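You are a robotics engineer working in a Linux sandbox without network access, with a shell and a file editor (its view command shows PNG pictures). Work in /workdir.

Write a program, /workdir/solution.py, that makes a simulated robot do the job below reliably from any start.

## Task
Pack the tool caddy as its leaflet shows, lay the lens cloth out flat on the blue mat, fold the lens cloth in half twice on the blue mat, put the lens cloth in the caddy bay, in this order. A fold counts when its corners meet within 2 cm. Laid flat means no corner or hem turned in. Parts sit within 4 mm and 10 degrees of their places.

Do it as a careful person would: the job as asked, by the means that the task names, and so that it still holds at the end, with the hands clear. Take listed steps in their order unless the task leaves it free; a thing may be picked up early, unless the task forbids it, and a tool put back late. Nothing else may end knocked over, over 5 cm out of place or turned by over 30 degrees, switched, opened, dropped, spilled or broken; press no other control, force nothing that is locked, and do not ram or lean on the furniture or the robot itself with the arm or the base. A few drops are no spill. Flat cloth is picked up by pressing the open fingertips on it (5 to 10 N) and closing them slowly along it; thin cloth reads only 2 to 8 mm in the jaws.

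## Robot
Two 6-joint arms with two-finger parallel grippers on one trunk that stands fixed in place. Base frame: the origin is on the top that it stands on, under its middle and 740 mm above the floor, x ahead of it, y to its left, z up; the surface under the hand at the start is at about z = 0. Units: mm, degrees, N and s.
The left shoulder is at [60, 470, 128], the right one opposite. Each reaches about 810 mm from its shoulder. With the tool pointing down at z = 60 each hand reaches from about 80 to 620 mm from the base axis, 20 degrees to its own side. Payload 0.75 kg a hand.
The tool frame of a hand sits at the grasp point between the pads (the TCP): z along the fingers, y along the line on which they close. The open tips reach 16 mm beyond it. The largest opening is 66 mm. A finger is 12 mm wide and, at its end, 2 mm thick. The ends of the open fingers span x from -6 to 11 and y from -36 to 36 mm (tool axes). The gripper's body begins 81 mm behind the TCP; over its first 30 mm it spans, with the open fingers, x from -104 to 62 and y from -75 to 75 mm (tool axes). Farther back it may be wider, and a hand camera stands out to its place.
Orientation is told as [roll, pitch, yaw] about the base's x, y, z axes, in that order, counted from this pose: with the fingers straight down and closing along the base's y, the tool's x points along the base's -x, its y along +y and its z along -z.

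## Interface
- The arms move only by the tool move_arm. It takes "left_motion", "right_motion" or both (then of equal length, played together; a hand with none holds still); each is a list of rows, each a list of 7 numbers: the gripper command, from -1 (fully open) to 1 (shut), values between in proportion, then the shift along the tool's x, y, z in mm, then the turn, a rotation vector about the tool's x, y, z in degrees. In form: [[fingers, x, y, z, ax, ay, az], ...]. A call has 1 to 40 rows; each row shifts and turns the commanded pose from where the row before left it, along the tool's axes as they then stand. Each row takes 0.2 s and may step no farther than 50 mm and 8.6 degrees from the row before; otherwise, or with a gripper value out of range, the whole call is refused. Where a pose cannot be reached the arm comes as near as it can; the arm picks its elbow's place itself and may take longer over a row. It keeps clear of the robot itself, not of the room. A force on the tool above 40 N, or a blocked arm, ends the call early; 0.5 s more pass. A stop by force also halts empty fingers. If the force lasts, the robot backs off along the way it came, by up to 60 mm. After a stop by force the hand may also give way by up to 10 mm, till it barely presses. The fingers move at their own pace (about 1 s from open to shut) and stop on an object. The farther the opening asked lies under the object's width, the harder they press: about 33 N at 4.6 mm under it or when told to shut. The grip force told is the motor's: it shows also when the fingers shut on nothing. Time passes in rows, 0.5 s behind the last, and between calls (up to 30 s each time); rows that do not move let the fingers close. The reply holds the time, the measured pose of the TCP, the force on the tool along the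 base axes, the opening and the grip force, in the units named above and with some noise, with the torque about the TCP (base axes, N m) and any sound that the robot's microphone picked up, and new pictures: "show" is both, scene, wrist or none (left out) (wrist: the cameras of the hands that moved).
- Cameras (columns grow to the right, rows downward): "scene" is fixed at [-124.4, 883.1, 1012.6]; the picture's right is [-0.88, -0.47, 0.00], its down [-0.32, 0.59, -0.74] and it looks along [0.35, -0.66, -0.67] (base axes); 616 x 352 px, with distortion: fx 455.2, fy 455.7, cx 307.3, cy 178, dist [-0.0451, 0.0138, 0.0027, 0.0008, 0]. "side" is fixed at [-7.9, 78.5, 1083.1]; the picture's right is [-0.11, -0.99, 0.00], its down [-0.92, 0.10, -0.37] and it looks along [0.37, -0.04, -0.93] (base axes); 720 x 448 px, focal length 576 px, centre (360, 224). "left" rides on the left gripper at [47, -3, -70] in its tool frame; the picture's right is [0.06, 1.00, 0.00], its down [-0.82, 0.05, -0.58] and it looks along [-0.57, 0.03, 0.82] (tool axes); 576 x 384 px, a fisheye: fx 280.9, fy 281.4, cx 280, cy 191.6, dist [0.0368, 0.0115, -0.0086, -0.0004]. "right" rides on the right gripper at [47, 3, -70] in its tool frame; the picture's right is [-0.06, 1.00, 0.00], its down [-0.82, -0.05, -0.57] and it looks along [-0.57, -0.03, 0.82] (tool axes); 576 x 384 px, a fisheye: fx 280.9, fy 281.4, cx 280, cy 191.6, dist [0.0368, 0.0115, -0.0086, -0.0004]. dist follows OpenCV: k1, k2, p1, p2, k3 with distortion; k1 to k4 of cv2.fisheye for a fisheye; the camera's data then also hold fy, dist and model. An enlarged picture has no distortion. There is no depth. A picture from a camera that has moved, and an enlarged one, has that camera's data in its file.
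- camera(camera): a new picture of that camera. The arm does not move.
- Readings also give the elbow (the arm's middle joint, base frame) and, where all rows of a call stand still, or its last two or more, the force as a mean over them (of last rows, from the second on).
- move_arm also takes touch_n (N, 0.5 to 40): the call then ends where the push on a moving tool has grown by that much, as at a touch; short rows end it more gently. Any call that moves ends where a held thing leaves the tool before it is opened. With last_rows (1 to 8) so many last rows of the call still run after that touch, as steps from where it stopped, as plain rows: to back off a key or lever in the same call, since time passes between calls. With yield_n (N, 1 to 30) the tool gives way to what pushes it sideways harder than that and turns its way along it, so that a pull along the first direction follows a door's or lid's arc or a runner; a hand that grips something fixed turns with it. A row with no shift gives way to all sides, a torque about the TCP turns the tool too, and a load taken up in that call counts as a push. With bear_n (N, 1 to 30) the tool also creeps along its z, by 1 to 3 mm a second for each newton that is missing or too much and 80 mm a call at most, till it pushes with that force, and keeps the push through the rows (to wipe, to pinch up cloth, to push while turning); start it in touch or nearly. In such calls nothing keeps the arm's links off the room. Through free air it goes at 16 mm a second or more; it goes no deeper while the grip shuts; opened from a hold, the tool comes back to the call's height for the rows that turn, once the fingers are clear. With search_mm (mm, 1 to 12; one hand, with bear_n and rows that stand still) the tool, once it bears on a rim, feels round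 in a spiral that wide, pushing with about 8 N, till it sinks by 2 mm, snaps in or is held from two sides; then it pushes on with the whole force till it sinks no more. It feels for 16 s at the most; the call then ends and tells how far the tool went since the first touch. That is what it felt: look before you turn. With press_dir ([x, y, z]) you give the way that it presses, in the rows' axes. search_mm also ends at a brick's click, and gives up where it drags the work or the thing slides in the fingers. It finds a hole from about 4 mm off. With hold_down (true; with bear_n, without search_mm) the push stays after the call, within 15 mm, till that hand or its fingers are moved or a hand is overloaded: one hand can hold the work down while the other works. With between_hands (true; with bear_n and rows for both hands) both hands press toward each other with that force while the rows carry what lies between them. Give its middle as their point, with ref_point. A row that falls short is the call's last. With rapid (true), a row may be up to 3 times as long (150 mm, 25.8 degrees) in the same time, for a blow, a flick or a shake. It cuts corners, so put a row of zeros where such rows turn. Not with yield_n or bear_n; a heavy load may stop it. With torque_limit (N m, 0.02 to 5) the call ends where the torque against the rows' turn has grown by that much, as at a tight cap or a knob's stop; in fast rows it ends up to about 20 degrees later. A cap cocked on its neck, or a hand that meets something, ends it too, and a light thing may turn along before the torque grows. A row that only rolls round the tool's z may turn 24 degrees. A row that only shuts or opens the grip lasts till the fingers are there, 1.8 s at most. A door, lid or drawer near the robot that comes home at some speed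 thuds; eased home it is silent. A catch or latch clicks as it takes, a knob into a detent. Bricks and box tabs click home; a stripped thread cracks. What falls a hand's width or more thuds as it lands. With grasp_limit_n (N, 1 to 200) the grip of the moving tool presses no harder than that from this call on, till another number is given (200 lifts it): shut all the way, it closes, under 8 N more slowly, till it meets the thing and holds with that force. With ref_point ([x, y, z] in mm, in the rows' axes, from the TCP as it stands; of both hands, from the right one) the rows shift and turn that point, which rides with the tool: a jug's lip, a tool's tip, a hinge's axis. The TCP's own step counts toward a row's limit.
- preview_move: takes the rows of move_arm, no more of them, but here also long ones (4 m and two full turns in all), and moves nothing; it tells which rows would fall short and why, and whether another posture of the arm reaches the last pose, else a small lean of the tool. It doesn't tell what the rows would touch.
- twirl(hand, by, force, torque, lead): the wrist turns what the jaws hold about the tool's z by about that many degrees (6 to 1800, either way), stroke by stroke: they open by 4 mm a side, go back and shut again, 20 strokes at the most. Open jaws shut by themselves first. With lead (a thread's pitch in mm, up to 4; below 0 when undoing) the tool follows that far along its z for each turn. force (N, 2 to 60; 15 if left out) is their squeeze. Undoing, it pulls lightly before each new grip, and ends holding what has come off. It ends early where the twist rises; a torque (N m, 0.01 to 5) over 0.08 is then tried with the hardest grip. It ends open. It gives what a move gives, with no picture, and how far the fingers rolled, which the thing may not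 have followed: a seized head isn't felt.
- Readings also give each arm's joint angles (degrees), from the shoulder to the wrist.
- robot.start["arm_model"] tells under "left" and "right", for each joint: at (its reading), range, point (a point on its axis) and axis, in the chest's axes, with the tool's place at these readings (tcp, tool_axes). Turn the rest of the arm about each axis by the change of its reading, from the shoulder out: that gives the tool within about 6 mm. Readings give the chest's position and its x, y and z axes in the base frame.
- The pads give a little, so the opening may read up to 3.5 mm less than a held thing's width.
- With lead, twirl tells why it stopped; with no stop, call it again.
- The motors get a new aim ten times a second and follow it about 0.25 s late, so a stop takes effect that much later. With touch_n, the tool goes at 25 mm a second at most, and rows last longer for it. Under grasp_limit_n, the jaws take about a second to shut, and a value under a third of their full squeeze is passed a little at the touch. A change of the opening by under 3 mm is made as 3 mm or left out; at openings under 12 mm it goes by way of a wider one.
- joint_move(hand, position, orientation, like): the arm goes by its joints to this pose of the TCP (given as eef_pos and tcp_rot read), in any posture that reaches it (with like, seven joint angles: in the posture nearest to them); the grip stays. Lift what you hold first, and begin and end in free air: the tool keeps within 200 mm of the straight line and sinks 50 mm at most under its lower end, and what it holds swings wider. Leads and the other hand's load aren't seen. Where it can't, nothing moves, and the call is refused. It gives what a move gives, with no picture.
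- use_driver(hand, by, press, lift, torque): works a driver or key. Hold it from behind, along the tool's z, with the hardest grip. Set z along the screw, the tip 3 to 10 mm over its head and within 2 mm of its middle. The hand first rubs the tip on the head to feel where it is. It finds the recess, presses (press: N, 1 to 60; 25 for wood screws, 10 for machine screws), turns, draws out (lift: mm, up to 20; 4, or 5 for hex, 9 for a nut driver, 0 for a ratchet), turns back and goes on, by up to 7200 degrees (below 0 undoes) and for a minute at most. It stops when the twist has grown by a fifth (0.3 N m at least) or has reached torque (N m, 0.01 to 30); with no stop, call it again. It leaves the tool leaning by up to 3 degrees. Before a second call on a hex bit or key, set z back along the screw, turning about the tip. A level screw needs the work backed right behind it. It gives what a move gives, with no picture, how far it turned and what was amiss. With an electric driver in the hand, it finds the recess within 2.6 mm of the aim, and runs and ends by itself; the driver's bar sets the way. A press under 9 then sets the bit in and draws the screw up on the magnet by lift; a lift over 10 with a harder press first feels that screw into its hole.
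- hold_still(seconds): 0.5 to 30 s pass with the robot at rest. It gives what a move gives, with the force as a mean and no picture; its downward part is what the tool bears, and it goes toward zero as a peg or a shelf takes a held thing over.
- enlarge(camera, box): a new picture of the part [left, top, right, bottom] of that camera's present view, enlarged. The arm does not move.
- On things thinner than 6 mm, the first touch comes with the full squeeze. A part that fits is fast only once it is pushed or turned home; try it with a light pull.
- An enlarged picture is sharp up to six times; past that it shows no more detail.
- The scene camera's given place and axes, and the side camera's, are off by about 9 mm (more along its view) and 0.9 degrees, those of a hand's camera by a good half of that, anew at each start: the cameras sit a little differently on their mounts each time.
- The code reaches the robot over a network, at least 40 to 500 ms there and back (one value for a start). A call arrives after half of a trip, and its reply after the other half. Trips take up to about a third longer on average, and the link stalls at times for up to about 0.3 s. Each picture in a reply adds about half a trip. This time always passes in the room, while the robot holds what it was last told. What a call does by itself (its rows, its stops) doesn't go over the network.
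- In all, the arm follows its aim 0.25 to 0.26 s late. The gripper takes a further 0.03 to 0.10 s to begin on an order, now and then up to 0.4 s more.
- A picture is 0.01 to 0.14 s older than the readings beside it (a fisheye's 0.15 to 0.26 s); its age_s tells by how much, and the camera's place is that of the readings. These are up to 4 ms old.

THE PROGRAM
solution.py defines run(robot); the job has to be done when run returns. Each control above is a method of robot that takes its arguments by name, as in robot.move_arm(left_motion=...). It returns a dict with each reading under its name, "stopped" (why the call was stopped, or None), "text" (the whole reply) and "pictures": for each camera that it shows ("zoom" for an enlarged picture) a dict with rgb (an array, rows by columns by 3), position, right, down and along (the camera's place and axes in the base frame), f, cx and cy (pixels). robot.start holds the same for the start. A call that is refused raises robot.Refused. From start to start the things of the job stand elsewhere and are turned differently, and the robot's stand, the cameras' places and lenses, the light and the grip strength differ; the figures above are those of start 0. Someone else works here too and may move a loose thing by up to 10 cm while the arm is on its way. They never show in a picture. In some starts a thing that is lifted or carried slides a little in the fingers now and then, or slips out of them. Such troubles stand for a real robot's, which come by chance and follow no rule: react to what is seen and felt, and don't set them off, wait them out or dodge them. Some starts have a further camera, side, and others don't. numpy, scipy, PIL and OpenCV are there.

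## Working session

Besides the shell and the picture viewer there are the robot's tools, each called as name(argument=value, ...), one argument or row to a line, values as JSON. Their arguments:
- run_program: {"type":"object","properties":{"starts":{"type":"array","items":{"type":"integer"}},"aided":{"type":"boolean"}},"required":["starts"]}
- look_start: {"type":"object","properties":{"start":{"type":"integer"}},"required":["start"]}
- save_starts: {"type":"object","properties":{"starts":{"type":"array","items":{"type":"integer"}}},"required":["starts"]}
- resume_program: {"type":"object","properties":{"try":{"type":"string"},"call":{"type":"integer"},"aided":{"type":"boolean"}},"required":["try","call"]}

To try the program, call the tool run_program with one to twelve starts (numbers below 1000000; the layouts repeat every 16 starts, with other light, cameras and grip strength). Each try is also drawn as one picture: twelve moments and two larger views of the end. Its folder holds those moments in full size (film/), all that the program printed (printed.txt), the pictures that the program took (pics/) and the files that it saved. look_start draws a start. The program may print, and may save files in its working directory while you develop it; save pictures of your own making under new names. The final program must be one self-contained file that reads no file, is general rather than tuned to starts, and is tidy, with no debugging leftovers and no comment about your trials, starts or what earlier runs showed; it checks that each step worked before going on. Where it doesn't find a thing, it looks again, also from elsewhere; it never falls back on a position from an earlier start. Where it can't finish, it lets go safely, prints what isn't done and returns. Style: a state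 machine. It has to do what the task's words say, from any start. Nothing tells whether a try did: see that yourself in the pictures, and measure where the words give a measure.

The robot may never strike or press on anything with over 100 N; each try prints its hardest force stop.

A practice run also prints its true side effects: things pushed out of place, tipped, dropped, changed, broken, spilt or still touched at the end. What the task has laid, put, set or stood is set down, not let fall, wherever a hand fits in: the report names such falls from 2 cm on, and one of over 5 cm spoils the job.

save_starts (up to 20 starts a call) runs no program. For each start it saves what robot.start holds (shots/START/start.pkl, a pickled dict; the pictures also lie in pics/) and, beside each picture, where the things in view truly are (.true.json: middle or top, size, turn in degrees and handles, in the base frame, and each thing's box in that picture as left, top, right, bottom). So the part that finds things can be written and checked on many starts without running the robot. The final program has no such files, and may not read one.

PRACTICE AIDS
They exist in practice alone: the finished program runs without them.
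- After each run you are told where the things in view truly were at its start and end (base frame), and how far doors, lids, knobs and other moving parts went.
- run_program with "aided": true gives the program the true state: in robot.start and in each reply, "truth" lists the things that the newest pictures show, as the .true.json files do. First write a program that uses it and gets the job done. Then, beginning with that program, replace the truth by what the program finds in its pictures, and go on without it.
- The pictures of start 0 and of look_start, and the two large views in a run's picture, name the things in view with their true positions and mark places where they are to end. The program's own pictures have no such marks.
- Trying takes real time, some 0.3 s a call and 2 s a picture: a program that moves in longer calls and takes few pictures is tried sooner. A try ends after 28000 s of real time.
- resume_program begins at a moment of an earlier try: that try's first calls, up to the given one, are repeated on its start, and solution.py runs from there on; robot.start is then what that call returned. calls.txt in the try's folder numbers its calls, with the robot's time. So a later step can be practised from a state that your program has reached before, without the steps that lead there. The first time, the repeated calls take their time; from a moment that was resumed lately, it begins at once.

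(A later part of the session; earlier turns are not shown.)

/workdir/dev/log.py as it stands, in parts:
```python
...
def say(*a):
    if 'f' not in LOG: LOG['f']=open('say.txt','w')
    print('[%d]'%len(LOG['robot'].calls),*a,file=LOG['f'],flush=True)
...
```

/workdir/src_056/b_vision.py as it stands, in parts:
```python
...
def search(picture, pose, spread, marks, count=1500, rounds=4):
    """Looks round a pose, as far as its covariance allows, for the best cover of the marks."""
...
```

```bash
cd /workdir; cat > tmp/st.py <<'E'
import sys,glob,re,numpy as np
def C(line):
    m=re.search(r'(-?\d+,-?\d+,-?\d+ ){4}open',line)
    return m and np.array([list(map(int,p.split(','))) for p in m[0].split()[:4]],float)
for pre in sys.argv[1:]:
  for d in sorted(glob.glob('runs/'+pre+'*')):
    L=[l for l in open(d+'/say.txt') if 'why' not in l]
    ii=[i for i,l in enumerate(L) if '>> stow' in l]
    if not ii: continue
    i=ii[0]; f=[j for j,l in enumerate(L) if '>> fold_once' in l][-1]
    c=C([l for l in L[:f] if 'overview' in l][-1]); k=np.argsort(c[:,0]); n,f=k[:2],k[2:]; o=[n[c[n,1].argmax()],f[c[f,1].argmax()],f[c[f,1].argmin()],n[c[n,1].argmin()]]
    c=C([l for l in L[:i] if 'overview' in l][-1])[o]; S=L[i:]
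    leads=[l for l in S if 'lead r' in l]; 
    if len(leads)<3: continue
    op=float(re.search(r'o(\d+\.\d)',leads[1])[1]); op2=float(re.search(r'o(\d+\.\d)',leads[2])[1]); c1=C(leads[1])[o]; c2=C(leads[2])[o]; e=C([l for l in S if 'overview' in l][0])[o]
    tip=np.array(list(map(int,re.search(r'lead r (\S+)',leads[1])[1].split(','))))
    rel=lambda c,rot:((c-c[0])[:,[1,0]] if rot else (c-c[0])[:,:2]*(-1,1))[[3,2,1]]
    a,b,g,h=rel(c,0),rel(c1,0),rel(c2,1),rel(e,1); F=lambda v:' '.join('%3d,%3d'%tuple(p) for p in v)
    sh=re.search(r'\[(.*)\]',L[i-1].split('shape')[1])[1].split()
    print(d[6:8],d[-2:],'o%.1f %.1f'%(op,op2),'len %3.0f'%float(sh[0]),'F2',F(a),'| pinch c0 %3d'%(c[0,0]-c1[0,0]),F(b-a),'| drag',F(g-b),'| rel',F(h-g))
E
python3 tmp/st.py 055 056
```

```text
55 29 o4.1 4.1 len 130 F2  -4,-10  -3, 12  -6, 11 | pinch c0   0   2, -1  10,  2   9,  4 | drag  -1, -1  -3, -9  -1,-10 | rel   0,  0   0,  0   0,  0
55 30 o1.6 1.6 len 124 F2   2, -6  -1,  2  -8, -6 | pinch c0   0   2, -1   3, -1   5, -1 | drag  -2, -3  -3, -4  -3,  3 | rel   0,  0   0,  0   0, -1
55 31 o2.8 2.9 len 125 F2   2, -4   0,  5  -8, -1 | pinch c0   0  -1,  1   1,  1   0,  3 | drag  -5, -1  -8,  1  -9,  5 | rel   0,  0   0,  0  -1,  1
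55 32 o2.4 2.4 len 124 F2   1,  4  13,  3  -1, 17 | pinch c0  -1   2,  0   4,  1   5,  2 | drag  -3, -2  -3, -3   1, -3 | rel   0,  0   0,  0   0,  0
55 33 o2.0 1.8 len 124 F2  14,  3  -1, 12   1, 13 | pinch c0   2  -1,  3   6, -3   6,  0 | drag  -7,  2  -5,  1  -9,  4 | rel   0,  1   1,  1   0,  0
55 34 o2.9 2.9 len 122 F2 -12, -2 -11,  8 -15, -9 | pinch c0   0   2,  0   4,  1   4,  0 | drag  -2, -2   0, -4   2, -5 | rel   0, -1   1, -1  -2,  0
55 35 o2.1 2.1 len 125 F2  -3,  0   0,  5 -15, -2 | pinch c0   0   1,  0   3,  0   4,  3 | drag  -9,  1 -17,  4 -19,  2 | rel   0,  0   0,  0   0,  1
55 36 o2.8 2.8 len 126 F2   3, 12  11, 17   0, 15 | pinch c0   0  -2,  0  -9,  0  -8,  0 | drag  -1, -1  -4,  0  -1,  3 | rel   0,  0   0,  0   0,  0
55 37 o3.2 3.3 len 133 F2  -9,  5  29,  1  11,-24 | pinch c0   0   3,  1   2,  0   6,  2 | drag   0,  0   1,  0  -2, -1 | rel  -1,  0   0,  0  -1,  0
55 38 o3.0 2.5 len 121 F2   4, -2   9,  9   0, 17 | pinch c0   0  -1,  2  -2,  2  -1,  3 | drag  -8, -1 -13,  0 -10,  2 | rel   0,  0   0,  0  -1,  0
55 39 o1.6 1.6 len 132 F2  11, -9  -5,  4 -21,  1 | pinch c0   0   2, -2   4, -1   6, -2 | drag  -2, -5  -1, -5  -9,  0 | rel   0,  0   0,  0   0,  1
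55 40 o3.4 3.4 len 122 F2  13,-14  -2,  6  -8,-14 | pinch c0   0   1,  0   0, -1   2, -4 | drag  -4, -1  -1, -2  -3, -3 | rel   0,  0   0,  0   0,  0
56 41 o1.8 1.9 len 124 F2  -1,  4  -2,  8 -15,  3 | pinch c0  -1   0, -1   1, -1  -1,  2 | drag   4, -3   7,  0   1,  9 | rel   0,  0   0,  0   0,  0
56 42 o2.6 2.6 len 128 F2   1, -9   6,  3   8,  1 | pinch c0   0   2,  0   5,  1   3,  2 | drag  -7,  1  -4,  0  -7,  3 | rel   0,  0   0,  0   0,  0
56 43 o3.8 3.8 len 125 F2  -6,-11   7, -4   1,-18 | pinch c0   0   2, -1   2, -1   1, -1 | drag  -7, -2  -5, -8 -10, -5 | rel   0,  0   0,  0   0,  0
56 44 o1.5 1.5 len 129 F2   8, -7  25,  1  23,  3 | pinch c0   1   1, -1   2,  1   3,  3 | drag  -1, -2   1, -9  -1, -5 | rel   0,  1  -1,  1  -1,  1
56 45 o2.4 2.4 len 127 F2   3, -6  12, -5   0,-11 | pinch c0   3   1, -1   1,  0   1,  0 | drag   5, -1   7, -9  12, -8 | rel  -1,  0   0,  0   0,  0
56 46 o2.0 1.8 len 125 F2   6, -9   8,  1   7, -7 | pinch c0   2   4, -1   5,  1   6, -1 | drag  -7,  1  -7,  0 -10, -4 | rel   0,  0   0,  0   1,  0
56 47 o2.0 2.0 len 129 F2   9, -8   5,  2 -12, -3 | pinch c0   0   1, -1  -2, -1   1,  0 | drag   2, -7  -1, -8  -7,  1 | rel   0,  0   0,  0   0,  0
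56 48 o1.6 1.6 len 135 F2  17, -3  -2, -8 -13,-19 | pinch c0   0   0, -2   4, -3   5,  0 | drag  -5, -7  -3, -5 -18,  8 | rel   1,  0   0,  0   0,  0
56 49 o1.9 1.9 len 131 F2   1,  2   4,  7 -12,  4 | pinch c0   0   2, -1   3,  0  -5,  5 | drag   3, -3   5, -7   8, -3 | rel  -1,  0   0,  1   0,  0
56 50 o2.6 2.6 len 129 F2   1, -1   8,  5   6,  0 | pinch c0  -1   0, -1   1, -1   1,  2 | drag   0, -3   1, -4  -2, -2 | rel   0,  0   0, -1   0,  0
56 51 o1.7 1.7 len 125 F2  -2, -1  15, -1 -17, -5 | pinch c0   1   5,  1   7, -2   7, 10 | drag  -1, -1  -1,  1 -26, 21 | rel   0,  0   0,  0   0,  0
56 52 o1.8 1.8 len 127 F2   9,  1   8,  8  -3,  1 | pinch c0  -1   3, -1   3, -1   4, -1 | drag  -5, -2  -4, -2  -4,  1 | rel   1,  1   1,  0   1,  0
```

```bash
cd /workdir; cat > tmp/f2d.py <<'E'
import sys,glob,re,numpy as np
def C(line):
    m=re.search(r'(-?\d+,-?\d+,-?\d+ ){4}open',line)
    return m and np.array([list(map(int,p.split(','))) for p in m[0].split()[:4]],float)
for pre in sys.argv[1:]:
  for d in sorted(glob.glob('runs/'+pre+'*')):
    L=[l for l in open(d+'/say.txt') if 'why' not in l]
    i=[i for i,l in enumerate(L) if '>> fold_twice' in l][-1]; f=[j for j,l in enumerate(L) if '>> fold_once' in l][-1]
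    c=C([l for l in L[:f] if 'overview' in l][-1]); k=np.argsort(c[:,0]); n,f=k[:2],k[2:]; o=[n[c[n,1].argmax()],f[c[f,1].argmax()],f[c[f,1].argmin()],n[c[n,1].argmin()]]
    S=L[i:]; S=S[:next(j for j,l in enumerate(S) if '>> stow' in l)]
    two=[l for l in S if re.search(r'lead l .* r ',l) and C(l) is not None]
    land,rel=two[-2],two[-1]; e=C([l for l in S if 'overview' in l][0])[o]; b=C([l for l in L[:i] if 'overview' in l][-1])[o]
    tip=np.array(list(map(int,re.search(r'lead l (\S+)',land)[1].split(','))))
    op=re.search(r'o(\d+\.\d)',land)[1]; a,r=C(land)[o],C(rel)[o]
    R=lambda c,ks:' '.join('%3d,%3d,%2d'%(b[0,0]-c[k,0],c[k,1]-b[0,1],c[k,2]) for k in ks)
    print(d[-2:],'o'+op,'tip %3d,%3d'%(b[0,0]-tip[0],tip[1]-b[0,1]),'| land',R(a,(2,1)),'| rel',R(r,(2,1)),'| end',R(e,(2,1)),'| c0 c3 %d,%d %d,%d'%(b[0,0]-e[0,0],e[0,1]-b[0,1],b[3,0]-e[3,0],e[3,1]-b[3,1]),re.search(r'aside (\d+)',''.join(S))[1])
E
python3 tmp/f2d.py 055 056
```

```text
29 o3.5 tip -25,-51 | land -49, -8,31 -54,-15,19 | rel  -2, 11,16   0,  3,20 | end  -3, 10,16  -6,  9,15 | c0 c3 0,-2 4,2 50
30 o2.5 tip -30,-49 | land -31, -9,27 -47,-25,23 | rel -11, -4,20 -26,-26,37 | end   0, -2,20  -7,-10,21 | c0 c3 1,-4 12,-6 50
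31 o3.1 tip -24,-49 | land -37, -6,29 -44,-14,18 | rel  -3, -1,20  -9, -9,24 | end   0,  0,14  -8, -6,18 | c0 c3 0,-5 -1,-4 50
32 o2.8 tip -26,-43 | land -40,-10,14 -40,  6,18 | rel   2,-10,29  -3,  4,25 | end  12, -4,16  -2, 10,13 | c0 c3 -1,-7 3,-5 50
33 o2.2 tip -20,-40 | land -14, 10,29 -37,  7,26 | rel   2, 12, 7   7, 11,18 | end   1, 11, 8   3, 12,17 | c0 c3 2,-1 5,-1 50
34 o2.8 tip -32,-48 | land -28,  0,36 -50,-18,16 | rel -12,  5,13 -21,-18,24 | end -11,  6,10 -15,-11,17 | c0 c3 0,-2 -2,0 50
35 o2.1 tip -31,-44 | land -20, -8,37 -34,-11,35 | rel  -1,  1,19 -12, -6,18 | end   0,  3,13 -15, -4,15 | c0 c3 0,-2 9,0 50
36 o2.8 tip -20,-33 | land -42, -1,19 -33,  6,23 | rel  12, 16,17 -10,  8,29 | end  11, 16,17   0, 14,13 | c0 c3 0,-1 0,0 50
37 o2.5 tip -31,-41 | land -48,-12,17 -34,-23,13 | rel  27, -3,20  -5,-28,28 | end  29,  1,19  11,-24,21 | c0 c3 0,0 6,11 50
38 o2.5 tip -15,-38 | land -24, -1,41 -30,  8,25 | rel  10,  6,12   1, 12,17 | end  11,  6,12   2, 14,13 | c0 c3 2,-3 -1,-5 50
39 o1.6 tip -32,-46 | land -32, -6,44 -38,-16,39 | rel  -4,  2,16 -17, -7,13 | end  -5, -1,15 -21, -4,13 | c0 c3 0,-5 22,-9 50
40 o3.1 tip -26,-48 | land -18,  0,36 -40,-24,19 | rel  -2,  2, 3 -14,-21,23 | end  -2,  1, 3  -8,-19,21 | c0 c3 0,-5 8,-11 50
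41 o1.9 tip -32,-42 | land -40, -7,39 -38, -5,36 | rel  -2,  5,13 -14,  2,16 | end  -3,  6,12 -16,  1,13 | c0 c3 -1,-2 8,-4 50
42 o2.6 tip -19,-56 | land -34,-14,34 -44,-21,19 | rel   5, -2,15   7, -7,21 | end   7,  0,10   9, -2,13 | c0 c3 1,-3 -2,-6 50
43 o2.1 tip -24,-51 | land -18, -9,39 -39,-28, 9 | rel   8, -6,14  -7,-30,30 | end   8, -6,14   2,-20,25 | c0 c3 1,-2 0,-5 50
44 o1.9 tip -21,-50 | land -20, -7,40 -32, -4,30 | rel  24, -4,10  23, -4,17 | end  23, -2,10  21,  0,11 | c0 c3 -2,-3 6,-6 50
45 o3.8 tip -27,-51 | land -38,-11,30 -40,-23,15 | rel  13, -7,18  -9,-20,29 | end  12, -7,18   0,-13,20 | c0 c3 0,-2 2,-4 50
46 o2.5 tip -22,-53 | land  -5, -5,35 -43,-16,14 | rel   9,  0,10   6,-14,28 | end   8, -1, 7   7, -9,16 | c0 c3 0,-2 11,-4 50
47 o1.8 tip -27,-49 | land -25, -6,40 -30,-18,31 | rel   7, -3,12  -8,-11,16 | end   8, -3,12  -9, -8,15 | c0 c3 3,-5 14,-14 50
48 o1.8 tip -22,-52 | land -22,-13,38 -30,-24,27 | rel   0, -9, 9  -9,-27,20 | end  -1, -9, 8 -12,-20,20 | c0 c3 1,-1 17,0 50
49 o2.4 tip -26,-44 | land -48,-11,32 -43,-13,29 | rel   3,  4,18  -9,  1,16 | end   5,  6,13 -11,  3,15 | c0 c3 1,-1 7,-7 50
50 o2.3 tip -24,-52 | land -34, -8,35 -40,-18,19 | rel   7,  0,17   4,-10,24 | end   8,  1,15   6, -4,17 | c0 c3 0,-4 9,-2 50
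51 o2.0 tip -17,-52 | land -21,-17,48 -37,-17,28 | rel  17, -9,15 -12,-14,27 | end  17, -9,14 -15,-13,26 | c0 c3 2,-8 0,-3 50
52 o2.8 tip -20,-48 | land -33, -2,29 -41,-11,16 | rel   8,  0,23  -4,-11,29 | end  10,  2,18  -1, -5,20 | c0 c3 2,-6 6,-6 50
```

```bash
cd /workdir && cat src/j_cloth.py
```

```text
# ---------------------------------------------------------------- the cloth

class Cloth(Stage):
    """The states that lay the cloth out on the mat, fold it twice, and put it in the bay."""

    NEAR_HEM, RIGHT_HEM, FOLDED_HEM = -144.0, -128.0, -37.0     # places on the mat
    DRAPING = ((145, 250), (195, 205), (285, 140))      # x and z of the hands, from where the cloth hangs clear of the caddy
    DRAG = 62.0             # how far the laid cloth is drawn along to smooth it
    FETCHED_HEM = -55.0     # heading of the left hem when the cloth lies between the caddy and the arm's foot
    FIRST_OVERSHOOT, SECOND_OVERSHOOT = 7.5, 9.0     # how far beyond the free hem a hem is laid: it springs back
    # How the hands lift two layers, and how they bring in a hem that makes so many: (ahead, height, roll of the fingers).
    RAISING = ((22, 40, -5.5), (46, 80, -11), (78, 110, -15))
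    ARRIVING = {1: ((-90, 85, 3), (-58, 64, 3), (-20, 28, 3)),
                2: ((-100, 78, 6), (-70, 50, 6), (-34, 18, 6)),
                4: ((-100, 112, -15), (-64, 72, -15), (-34, 22, -4.5))}
    # How far from the hems and from the crease the two layers are pinched; the best comes first.
    INSETS = ((50, 14), (50, 9), (43, 9), (36, 9), (26, 14), (20, 10), (18, 22))

    def __init__(self, place, packing):
        super().__init__(place)
        self.packing, self.left, self.right = packing, place.left, place.right
        self.hands = self.outline = self.pinches = None
        self.ways = self.left_stub = None       # how the hands carry a hem, and how much of it is left of the left one
        self.shape = self.lower = None          # the rectangle that the cloth covers, and the hem that a fold is laid on
        self.flaw = self.lacking = None         # where the laid cloth falls short of its square, and by how much

    def on_mat(self, x, y, z=MAT_TOP):
        return apply(self.place.mat, (x, y, z))

    @property
    def ahead(self):
        """Heading of the mat's sides that run away from the robot."""
        return yaw_of(self.place.mat)

    # ------------------------------------------------------------ looking

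    def trace(self, pictures, middle, reach, height, cell=1.25):
        solids = [self.packing.fixed[-1]] + self.packing.bodies() if height < BAY_FLOOR else self.packing.bodies()
        return Outline(pictures, middle, reach, height, solids, cell)

    def overview(self, middle, height, size=CLOTH, enough=0.98):
        """Looks at the cloth from above with the nearer hand, until all of its outline has been seen."""
        place = self.place
        on_mat = middle[1] > place.caddy[1, 3] + CADDY_HALF[1]
        arm = self.left if on_mat else self.right
        place.make_room(arm, middle)
        arm.set_opening(WIDEST)
        pictures = []
        for distance, ahead in ((170 + size, -28), (130 + size, -18), (80 + size, -8), (50 + size, 6)):
            poses = [gaze(middle, distance, self.ahead + yaw, ahead, slant=30) for yaw in (0, 90, -90, 180)]
            for pose in sorted(poses, key=lambda pose: abs(arm.twist(pose) - arm.joints[5])):
                if not arm.reaches(pose) or hand_gap(pose, WIDEST, place.furniture) < 20:
                    continue
                picture = place.view(arm, pose)
                if on_mat:
                    yellow = blurred(picture.colours["yellow"], 3)
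                    place.locator.mat(picture, lambda points: sample(yellow, picture.project(points)) > 0.05)
                pictures.append(picture)
                self.outline = self.trace(pictures, middle, size / 2 + 110, height)
                if self.outline.area > 4000 and (self.outline.in_view > enough or len(pictures) > 2):
                    return self.outline
        raise Failed("the cloth is not where it was put")

    # ------------------------------------------------------------ taking hold

    def refitted(self, pinch, picture, misses):
        """The pinch as it is to be made, given a picture from above it; None if the cloth is no longer about there."""
        close = self.trace([picture], pinch.anchor, 90, self.outline.height)
        if not pinch.stack:
            inward = unit((close.middle - pinch.middle) * (1, 1, 0))
            return Pinch.on_top(close, pinch.middle + 5 * bool(misses) * inward, pinch.way, 20)
        if misses:
            return pinch.fitted(close, 4).on_mat(self.place.mat)
        if not self.outline.matches(close, pinch.anchor):
            return None
        # Cloth that stands up seems to reach too far from any one place; only what both views show is on the mat.
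        return pinch.fitted(self.trace(self.outline.pictures + [picture], pinch.anchor, 90, close.height)).on_mat(self.place.mat)

    def take(self, attempts=3):
        """Makes the pinches, each a little deeper if it misses. Tells whether all hands hold the cloth."""
        hands = self.hands
        for misses in range(attempts):
            empty = {arm: pinch for arm, pinch in self.pinches.items() if arm not in hands.holding}
            if not empty:
                break
            pictures = hands.reach({arm: pinch.station(lift=HOVER) for arm, pinch in empty.items()})
            empty = {arm: self.refitted(pinch, pictures[arm], misses) for arm, pinch in empty.items()}
            if None in empty.values():
                return False
            self.pinches.update(empty)
            hands.pinch(empty)
        return len(hands.holding) == len(self.pinches)

    def lifts_clear(self, tracks):
        """Lifts the pinched hem, and tells whether no layer has stayed behind on the mat."""
        self.hands.lead(tracks, 16, look=True)
        under = upright(*self.left.tip[:2], self.pinches[self.left].way, MAT_TOP)
        behind = apply(under, level(grid((-16, -18, -20), (14, 18, 22)), 0))
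        return len(self.hands.holding) == 2 and cloth_at(self.place.look(self.left), behind).mean() < 0.5

    def put_back(self):
        """Lets the cloth go where it was taken."""
        tracks = {arm: [pinch.station(1.0, 6), pinch.station(0.0, 6), pinch.station(0.0, HOVER)]
                  for arm, pinch in self.pinches.items() if arm in self.hands.holding}
        if tracks:
            self.hands.lead(tracks, 12)
        self.hands.withdraw()

    @property
    def facing(self):
        """The sides with which the hands' cameras face each other while they carry a hem ahead of the cloth."""
        return {self.left: 1, self.right: -1}

    @property
    def pinching(self):
        return {arm: pinch.stations for arm, pinch in self.pinches.items()}

    # ------------------------------------------------------------ laying out

    def find(self):
        """Looks over the table for the cloth."""
        place = self.place
        beside_mat = block((-200, 200), (MAT_HALF + 15, 500), (0, 12), 500).placed(place.mat)
        walls = [solid.placed(place.caddy) for solid in ROUND_BAY]
        self.hands = Hands(place, place.furniture + walls + [beside_mat], self.packing.bodies())
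        self.right.set_opening(WIDEST)
        pictures = []
        for (x, y), yaw, ahead in self.packing.SURVEY[2:]:
            pictures.append(place.view(self.right, gaze((x, y, 0), 330, yaw, ahead)))
            outline = self.trace(pictures, (350, place.right_edge + 350), 420, LAYER, cell=4.0)
            if outline.area > 12000 and outline.in_view > 0.6:
                self.overview(outline.middle, LAYER, enough=0.9)
                return self.fetch
        raise Failed("the cloth was not found")

    def fetch(self):
        """Slides the cloth by its left hem round the arm's foot, until the left hand reaches that hem's near corner."""
        self.attempt("fetch", 4, "the cloth could not be brought within reach of both hands")
        place, hands, arm = self.place, self.hands, self.right
        foot = arm.shoulder * (1, 1, 0)
        corner = self.outline.corner(-25, -1)
        spots = (np.array([length, -22, 0]) for length in range(45, 200, 5))
        spot = next(spot for spot in spots if np.linalg.norm(apply(corner.pose, spot) - foot) > 190 + 10 * self.tries["fetch"])
        gate = apply(place.caddy, (-CADDY_HALF[0], -CADDY_HALF[1], 0))
        y = self.left.shoulder[1] - 622
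        goal = upright(gate[0] - max(50, (y - gate[1] + 12) / np.tan(np.radians(-self.FETCHED_HEM))), y, self.FETCHED_HEM, LAYER)
        start, entry = apply(corner.pose, spot), apply(goal, spot + (95, -12, 0))
        between = (start + entry) / 2 - foot
        route = [(start, yaw_of(corner.pose)), (apply(goal, spot), self.FETCHED_HEM)]
        if start[1] < entry[1]:
            route[1:1] = [(foot + between * max(1, 195 / np.linalg.norm(between)), (route[0][1] + self.FETCHED_HEM) / 2),
                          (entry, self.FETCHED_HEM)]
        track = [Station(at_height(point, LAYER), way, opening=44, firm=True) for point, way in route]
        if hands.plan({arm: track}) is None:
            raise Failed("the cloth's hem is out of reach")
        hands.slide(arm, track)
        self.overview(apply(goal, (130, -30, 0)), LAYER, enough=0.95)
        return self.lift

    def draping(self, gap):
        """Tracks that hang the cloth in front of the mat by a hem held that wide, and begin to draw it onto the mat."""
        left = min(self.on_mat(0, self.RIGHT_HEM + CLOTH - self.left_stub)[1], self.right.shoulder[1] + 545 + gap)
        return {arm: [Station(np.array([x, y, z]), self.ways[arm]) for x, z in self.DRAPING]
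                for arm, y in ((self.left, left), (self.right, left - gap))}

    def stretch(self):
        """Hangs the cloth in front of the mat and draws the held hem straight. Tells how far apart the hands hold it."""
        wanted = gap = min(apart(*(pinch.middle for pinch in self.pinches.values())), CLOTH - 30) - 4
        self.hands.lead(first(self.draping(gap)), 22, look=True)
        while wanted < CLOTH - 22 and wanted - gap < 4:
            wanted += 8
            self.hands.lead(first(self.draping(wanted)), shifts={arm: np.zeros(3) for arm in self.pinches})
            gap = apart(self.left.tip, self.right.tip)
        return gap - 3

    def rising(self, hem):
        """Tracks that draw the fetched hem, which runs along that heading, clear of the caddy, lift it,
        and turn it across the robot's front."""
        self.ways = {arm: self.ahead + pinch.way - hem - 90 for arm, pinch in self.pinches.items()}
        gap = min(apart(*(pinch.middle for pinch in self.pinches.values())), CLOTH - 30) - 4
        middle = np.array([self.DRAPING[0][0] + 20, self.left.shoulder[1] - 660, self.DRAPING[0][1]])
        clear = {arm: pinch.middle + (-25, 0, 0) + 25 * (arm is self.right) * along(hem - 90) for arm, pinch in self.pinches.items()}
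        return {arm: [Station(at_height(clear[arm], 20), pinch.way), Station(at_height(clear[arm] + (0, 15, 0), 80), pinch.way),
                      Station(middle + self.facing[arm] * gap / 2 * along(100), self.ways[arm] + 10, most_lean=24)]
                for arm, pinch in self.pinches.items()}

    def lift(self):
        """Takes the left hem by its near corner and as far along as the right hand can, and lifts the cloth."""
        self.attempt("lift", 9, "the cloth could not be picked up")
        hands, outline = self.hands, self.outline
        near, far = (at_height(outline.corner(self.FETCHED_HEM + turned, side).point, LAYER / 2)
                     for turned, side in ((-85, 1), (-70, -1)))
        hem = heading(far - near)
        left = Pinch.on_top(outline, near, -163)
        if left is None or hands.plan({self.left: left.stations}, sides=self.facing) is None:
            return self.fetch
        for share, skew in itertools.product((1.0, 0.85, 0.7)[:1 + self.tries["free hem"]], (0, 20, -20)):
            right = Pinch.on_top(outline, near + share * (far - near), hem - 90 + skew)
            self.pinches = {self.left: left, self.right: right}
            if right and apart(left.middle, right.middle) > 145:
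                if hands.plan(joined(self.pinching, self.rising(hem)), sides=self.facing) is not None:
                    break
        else:
            self.tries["free hem"] += 1
            hands.nudge(outline.inside(far - 25 * along(hem), 30 + 10 * self.tries["free hem"]), 45 * along(hem - 100))
            return self.look_again
        if not self.take():
            self.put_back()
            return self.look_again
        self.left_stub = (self.pinches[self.left].middle - near) @ along(hem) - 25
        hands.lead(self.rising(hem), 26, look=True)
        return self.lay

    def look_again(self):
        self.overview(self.outline.middle, LAYER, enough=0.95)
        return self.lift

    def laying(self, gap):
        """Tracks that lay the held hem down backward, short of its place; and tracks that then press on it,
        draw the gathered cloth out with the outer fingers, and pull the hem straight and along to its place."""
        down, flat = self.draping(gap), {}
        for arm, pinch in self.pinches.items():
            way, y = self.ways[arm], down[arm][0].point[1]
            end = np.array([self.on_mat(self.NEAR_HEM + CLOTH - 24, 0)[0], y, MAT_TOP + LAYER / 2]) + 16 * along(way)
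            pinch = replace(pinch, anchor=end - (self.DRAG, 0, 0), way=way)
            down[arm] += [Station(at_height(pinch.anchor + (ahead, 0, 0), z), way, most_lean=24)
                          for ahead, z in ((-10, 88), (34, 54), (28, 34), (8, 16))]
            flat[arm] = [replace(pinch.station(share), most_lean=24) for share in np.linspace(1, 0, 8)]
            flat[arm] += [replace(flat[arm][-1], point=pinch.middle + (self.DRAG * share, 5 * self.facing[arm], 0),
                                  most_lean=24 + 16 * share ** 2) for share in np.linspace(0, 1, 12)]
        return down, flat

    def lay(self):
        """Lays the hanging cloth out on the mat, and draws it flat."""
        hands = self.hands
        if hands.plan(joined(*self.laying(CLOTH - 50)), sides=self.facing) is None:
            raise Failed("the mat is out of reach")
        down, flat = self.laying(self.stretch())
        hands.lead(down, 22, look=True)
        hands.wipe(flat, 8.0)
        hands.withdraw()
        return self.inspect

    def inspect(self):
        """Checks that the cloth lies flat: it covers its whole square, right into the corners."""
        outline = self.overview(self.on_mat(self.NEAR_HEM + CLOTH / 2, self.RIGHT_HEM + CLOTH / 2), MAT_TOP + LAYER / 2)
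        self.shape = square, half = outline.rectangle((CLOTH / 2 + 1, CLOTH / 2 + 1))
        rim = apply(square, level(np.vstack([rectangle(half, 4.0)[0], grid((-1, 1), (-1, 1)) * half]), 0))
        self.flaw = rim[outline.depth(rim).argmin()]
        self.lacking = -float(outline.depth(self.flaw))
        if self.lacking < 25 and self.tries["square up"] < 2 and self.diagonals()[1] > 9:
            return self.square_up
        lenience = self.tries["turn over"] + self.tries["smooth"] / 2
        if self.lacking < 11 + lenience and outline.area > (0.995 - 0.005 * lenience) * CLOTH ** 2:
            return self.fold_once
        return self.smooth if self.lacking < 25 and self.tries["smooth"] < 3 else self.turn_over

    def diagonals(self):
        """The ends of the laid cloth's shorter diagonal, the left one first, and by how much it is the shorter."""
        corners = [self.outline.corner(yaw_of(self.shape[0]) + turned, 1).point for turned in (0, 90, 180, 270)]
        short, long = sorted((corners[0::2], corners[1::2]), key=lambda ends: apart(*ends))
        return sorted(short, key=lambda end: -end[1]), apart(*long) - apart(*short)

    def square_up(self):
        """Draws the blunt corners of a sheared cloth apart, so that the folds can meet."""
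        self.tries["square up"] += 1
        ends, difference = self.diagonals()
        inside = [at_height(end + 28 * unit(other - end), MAT_TOP + LAYER / 2) for end, other in (ends, ends[::-1])]
        stations = {arm: Station(point, heading(point - arm.shoulder) + 90) for arm, point in zip((self.left, self.right), inside)}
        if self.hands.plan({arm: [station.raised(HOVER), station] for arm, station in stations.items()}) is not None:
            self.hands.draw_apart(stations, 0.6 * difference + 2)
        return self.inspect

    def smooth(self):
        """Draws the hem out where it falls short of the square, or strokes a turned corner open."""
        self.tries["smooth"] += 1
        outline, square = self.outline, self.shape[0]
        edge = outline.points[np.linalg.norm(outline.points - self.flaw, axis=1).argmin()]
        x, y = np.sign(apply(inverse(square), self.flaw)[:2])
        corner = outline.corner(yaw_of(square) + 90 * (1 + x), x * y, edge)
        blunt = corner is not None and corner.missing > 6 and apart(corner.point, self.flaw) < 25
        if blunt and self.tries["smooth"] % 2:
            self.hands.smooth(Stroke(at_height(corner.point, MAT_TOP), heading(corner.point - edge), 1))
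        else:
            self.hands.nudge(outline.inside(edge, 9), (self.flaw - edge) * (1 + 2 / self.lacking))
        return self.inspect

    def draw_left(self, ahead):
        """Draws the cloth away from the caddy by its left hem, that far from the near corner."""
        self.attempt("draw left", 5, "the cloth's hem is out of reach")
        place = self.on_mat(self.NEAR_HEM + ahead, self.RIGHT_HEM + CLOTH + 8 * self.tries["draw left"])
        corner = self.outline.corner(self.ahead, -1)
        start = self.outline.inside(corner.inward(ahead, 0), 14)
        self.hands.nudge(start, (place - corner.inward(ahead, 0)) * (1, 1, 0))
        return self.inspect

    def turn_over(self):
        """Takes the near hem, which trailed and so lies clean, and lays the cloth out again on its other face."""
        hands, outline = self.hands, self.outline
        corners = {self.left: outline.corner(self.ahead, -1), self.right: outline.corner(self.ahead, 1)}
        if outline.in_view < 0.93 and self.tries["draw left"] < 2:
            return self.draw_left(0)
        way = heading(corners[self.left].point - corners[self.right].point) - 90
        self.pinches = {arm: Pinch.at_edge(at_height(corner.point, MAT_TOP), way, 28, 12 * corner.side, 1.5)
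                        for arm, corner in corners.items()}
        self.ways, self.left_stub = dict.fromkeys(corners, self.ahead), 12
        rising = {arm: [Station(at_height(pinch.anchor - 10 * along(way), 70), way)] for arm, pinch in self.pinches.items()}
        hem = self.place.mat @ upright(self.NEAR_HEM + CLOTH + 10, self.RIGHT_HEM + CLOTH - 12)
        over = self.landing(self.pinches, hem, {self.left: 0, self.right: 24 - CLOTH}, 1)[0]
        if hands.plan(joined(self.pinching, rising, self.draping(CLOTH - 28), over)) is None:
            return self.draw_left(0)
        self.attempt("turn over", 5, "the cloth could not be laid out flat")
        self.tries["smooth"] = self.tries["square up"] = 0
        if not self.take():
            self.put_back()
            return self.draw_left(0)
        hands.lead(rising, 16)
        gap = self.stretch()
        places = {self.left: 0, self.right: -gap}
        hands.lead(joined(self.draping(gap), first(self.landing(self.pinches, hem, places, 1)[0], 2)), 22)
        self.lay_on(hem, places, 1)
        return self.inspect

    # ------------------------------------------------------------ folding

    def landing(self, pinches, hem, places, layers):
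        """Tracks that lay the pinched hem down and let it go, and strokes that smooth it where it was held.

        It is to lie along the y axis of a pose, with the hands at their places on that axis. A fold comes in low,
        so that its last stretch draws it taut.
        """
        way, low, roll = yaw_of(hem), 7 + 2 * layers, 3 * layers
        steps = [*self.ARRIVING[layers], (0, low, roll), (11, low, 20, 22), (16, low + 5, 20, 28), (16, HOVER, 10, 28)]
        tracks = {arm: [Station(at_height(apply(hem, (ahead - pinch.held, places[arm], 0)), z), way, *fingers, most_lean=28)
                        for ahead, z, *fingers in steps] for arm, pinch in pinches.items()}
        return tracks, {arm: Stroke(at_height(apply(hem, (0, places[arm], 0)), MAT_TOP), way, layers) for arm in pinches}

    def lay_on(self, hem, places, layers, creased=None):
        """Lays down the hem that the hands carry, and smooths its ends, but for a creased one."""
        hands = self.hands
        tracks, strokes = self.landing(self.pinches, hem, places, layers)
        hands.lead({arm: track[2:4] for arm, track in tracks.items()}, 14, look=True)
        hands.lead({arm: track[4:] for arm, track in tracks.items()}, 8, look=True)
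        hands.withdraw()
        for arm, stroke in strokes.items():
            if arm is not creased:
                hands.smooth(stroke)
        hands.withdraw()

    @staticmethod
    def mirrored(pinches, hem):
        """The places on the free hem that lie straight across from the pinches; any others would skew the fold."""
        return {arm: apply(inverse(hem), pinch.anchor)[1] for arm, pinch in pinches.items()}

    def fold_once(self):
        """Takes the right hem by its corners, draws the cloth toward the caddy, and folds it over to the left."""
        self.attempt("fold once", 4, "the cloth could not be folded")
        hands, outline = self.hands, self.outline
        way = yaw_of(self.shape[0]) + 90
        fitted = outline.hem(self.shape[0] @ upright(0, CLOTH / 2, 90))
        hem = upright(*fitted[:2, 3], way)
        goal = self.place.mat @ upright(self.NEAR_HEM + CLOTH / 2, self.FOLDED_HEM, 90)
        choices = []
        for arms in itertools.permutations((self.left, self.right)):
            pinches = {arm: Pinch.at_edge(at_height(outline.corner(way, side).point, MAT_TOP), way, 28, 12 * side, 1.5)
                       for arm, side in zip(arms, (-1, 1))}
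            pull = {arm: [Station(at_height(pinch.anchor - 10 * along(way), 55), way),
                          Station(at_height(apply(goal @ upright(22, 0) @ inverse(hem), pinch.anchor), 90), yaw_of(goal))]
                    for arm, pinch in pinches.items()}
            over = self.landing(pinches, goal @ upright(24, 0), self.mirrored(pinches, hem), 2)[0]
            choices.append((joined({arm: pinch.stations for arm, pinch in pinches.items()}, pull, over), pinches, pull))
        number = hands.plan(*(choice[0] for choice in choices))
        if number is None:
            return self.draw_left(CLOTH / 2)
        _, self.pinches, pull = choices[number]
        if not self.take():
            self.put_back()
            return self.inspect
        places = self.mirrored(self.pinches, hem)
        hands.lead(joined(pull, first(self.landing(self.pinches, goal, places, 2)[0], 2)), 16, look=True)
        seen = self.trace([self.place.look(arm) for arm in self.pinches], goal[:3, 3], 190, outline.height)
        self.lower = seen.hem(goal @ upright(11, 0)) @ inverse(fitted) @ hem
        # The less the cloth has followed, the less of it is held in the fingers.
        lag = apply(inverse(goal), self.lower[:3, 3])[0]
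        self.lay_on(self.lower @ upright(self.FIRST_OVERSHOOT + lag / 2, 0), places, 2)
        return self.check_first_fold

    def worst_miss(self, length):
        """A spot near that end of the folded hem which misses the lower hem most, and by how much it does.

        A layer that overshoots shows in the outline; one that falls short leaves the lower layer too long.
        """
        outline, ahead, ends = self.outline, self.lower[:3, 0], []
        for side in (-1, 1):
            corner, outward = apply(self.lower, (0, side * length / 2, 0)), side * self.lower[:3, 1]
            inside = corner - 24 * ahead - 18 * outward
            hem, crease = outline.edge(inside, ahead), outline.edge(inside, -ahead)
            beyond = (hem - corner) @ ahead
            if beyond < 5:
                beyond = min(0.0, CLOTH - 2 - 2 * apart(hem, crease))
            ends.append((inside, beyond * ahead + max(0.0, (outline.edge(inside, outward) - corner) @ outward - 2) * outward))
        return max(ends, key=lambda end: np.linalg.norm(end[1]))

    def check_first_fold(self):
        """Checks that the corners meet, and draws the upper layer along where they do not."""
        outline = self.overview(self.on_mat(self.NEAR_HEM + CLOTH / 2, self.FOLDED_HEM - CLOTH / 4), MAT_TOP + LAYER)
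        self.shape = outline.rectangle((CLOTH / 2, CLOTH / 4), give=10)
        spot, miss = self.worst_miss(CLOTH)
        if np.linalg.norm(miss) < (14 if self.tries["even out"] < 3 else 26):
            return self.fold_twice
        self.attempt("even out", 5, "the corners of the cloth's first fold do not meet")
        self.hands.nudge(outline.inside(at_height(spot + miss, outline.height), 14), -miss)
        return self.check_first_fold

    def fold_twice(self):
        """Takes both layers at the far end and folds them over to the near end, crease on crease."""
        self.attempt("fold twice", 4, "the cloth could not be folded a second time")
        hands, outline = self.hands, self.outline
        strip = self.shape[0]
        way = heading(np.subtract(*(outline.edge(apply(strip, (x, 0, 0)), -strip[:3, 1]) for x in (-90, 90))))
        hem = upright(*outline.edge(strip[:3, 3], along(way))[:2], way)
        corners = {arm: at_height(outline.corner(way, side).point, MAT_TOP) for arm, side in self.facing.items()}
        narrower = (outline.corner(way + 180, -1).point - corners[self.left]) @ along(way - 90)
        goal = hem @ upright(self.SECOND_OVERSHOOT, -np.clip(narrower + 2, -3, 9))
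        for (aside, inset), stack in itertools.product(self.INSETS, (1.5, 0.3)):
            self.pinches = {self.left: Pinch.at_edge(corners[self.left], way, 28, aside, 2.4, draw=10),
                            self.right: Pinch.at_edge(corners[self.right], way, 28, -inset, stack)}
            rising = {arm: [Station(at_height(pinch.anchor + ahead * along(way), z), way, roll) for ahead, z, roll in self.RAISING]
                      for arm, pinch in self.pinches.items()}
            over = self.landing(self.pinches, goal, self.mirrored(self.pinches, hem), 4)[0]
            if hands.plan(joined(self.pinching, rising, over)) is not None:
                break
        else:
            raise Failed("the folded cloth's far end is out of reach")
        if not self.take() or not self.lifts_clear(first(rising)):
            self.put_back()
            return self.check_first_fold
        hands.lead(joined({arm: track[1:] for arm, track in rising.items()}, first(over, 2)), 16)
        self.lower = hem
        self.lay_on(goal, self.mirrored(self.pinches, hem), 4, creased=self.right)
        return self.check_second_fold

    def see_packet(self, middle):
        self.shape = self.overview(middle, MAT_TOP + 2 * LAYER, CLOTH / 2).rectangle((CLOTH / 4, CLOTH / 4), give=10)

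    def check_second_fold(self):
        self.see_packet(apply(self.lower, (-CLOTH / 4, 0, 0)))
        if np.linalg.norm(self.worst_miss(CLOTH / 2)[1]) > 40:
            raise Failed("the corners of the cloth's second fold do not meet")
        return self.stow

    # ------------------------------------------------------------ putting away

    def stow(self):
        """Takes the packet by its last fold, which holds all layers, and draws it over the caddy's wall into the bay."""
        self.attempt("stow", 5, "the cloth could not be put in the bay")
        place, hands, arm = self.place, self.hands, self.right
        packet, _ = self.shape
        way = yaw_of(packet) + 180
        spine = self.outline.edge(packet[:3, 3], packet[:3, 0])
        pinch = Pinch.at_edge(at_height(spine, MAT_TOP), way, 12 + 4 * self.tries["stow"], 0, 2.5, 7)
        self.pinches = {arm: pinch}
        wall = apply(place.caddy, (BAY_MIDDLE[0], CADDY_HALF[1], 0))
        end = apply(place.caddy, (BAY_MIDDLE[0], -48, 0))
        route = ((pinch.anchor + (65, -8, 0), 5, 22), (wall + (-12, 69, 0), 18, 30), (wall + (26, 24, 0), 34, 46),
                 (wall + (28, -26, 0), 56, 52), (wall + (15, -86, 0), 79, 46), (end + (8, 35, 0), 87, 34), (end, 92, 18))
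        drag = {arm: [Station(at_height(point, z), way - turned, 18, most_lean=max(0, 45 - turned / 2))
                      for point, turned, z in route]}
        letting_go = {arm: [replace(drag[arm][-1], opening=26), replace(drag[arm][-1], point=at_height(end, 70), opening=26)]}
        if hands.plan(joined(self.pinching, {arm: drag[arm][:-2]})) is None:
            raise Failed("the folded cloth is out of reach")
        place.park(self.left)
        if self.take(1):
            hands.lead(drag, 15, look=True)
        if arm.tip[1] > wall[1] - 40:
            middle = arm.tip + 40 * along(way)
            self.put_back()
            self.see_packet(middle)
            return self.stow
        hands.lead(letting_go, 15)
        hands.withdraw()
        return self.check_bay

    def check_bay(self):
        """Checks that none of the cloth hangs over the bay's walls, and takes the hands away."""
        bay = self.place.caddy @ upright(*BAY_MIDDLE)
        points = apply(inverse(bay), self.overview(bay[:3, 3], BAY_FLOOR + 3 * LAYER, CLOTH / 2).points)[:, :2]
        over = np.sign(points) * np.maximum(np.abs(points) - BAY_HALF - 8, 0)
        if over.any():
            self.attempt("draw in", 3, "the cloth hangs out of its bay")
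            shift = -(over.max(0) + over.min(0))
            self.hands.nudge(at_height(self.outline.middle, BAY_FLOOR + LAYER), self.place.caddy[:3, :2] @ (shift + 10 * np.sign(shift)))
            return self.check_bay
        for arm in (self.left, self.right):
            self.place.park(arm)
        return None
```

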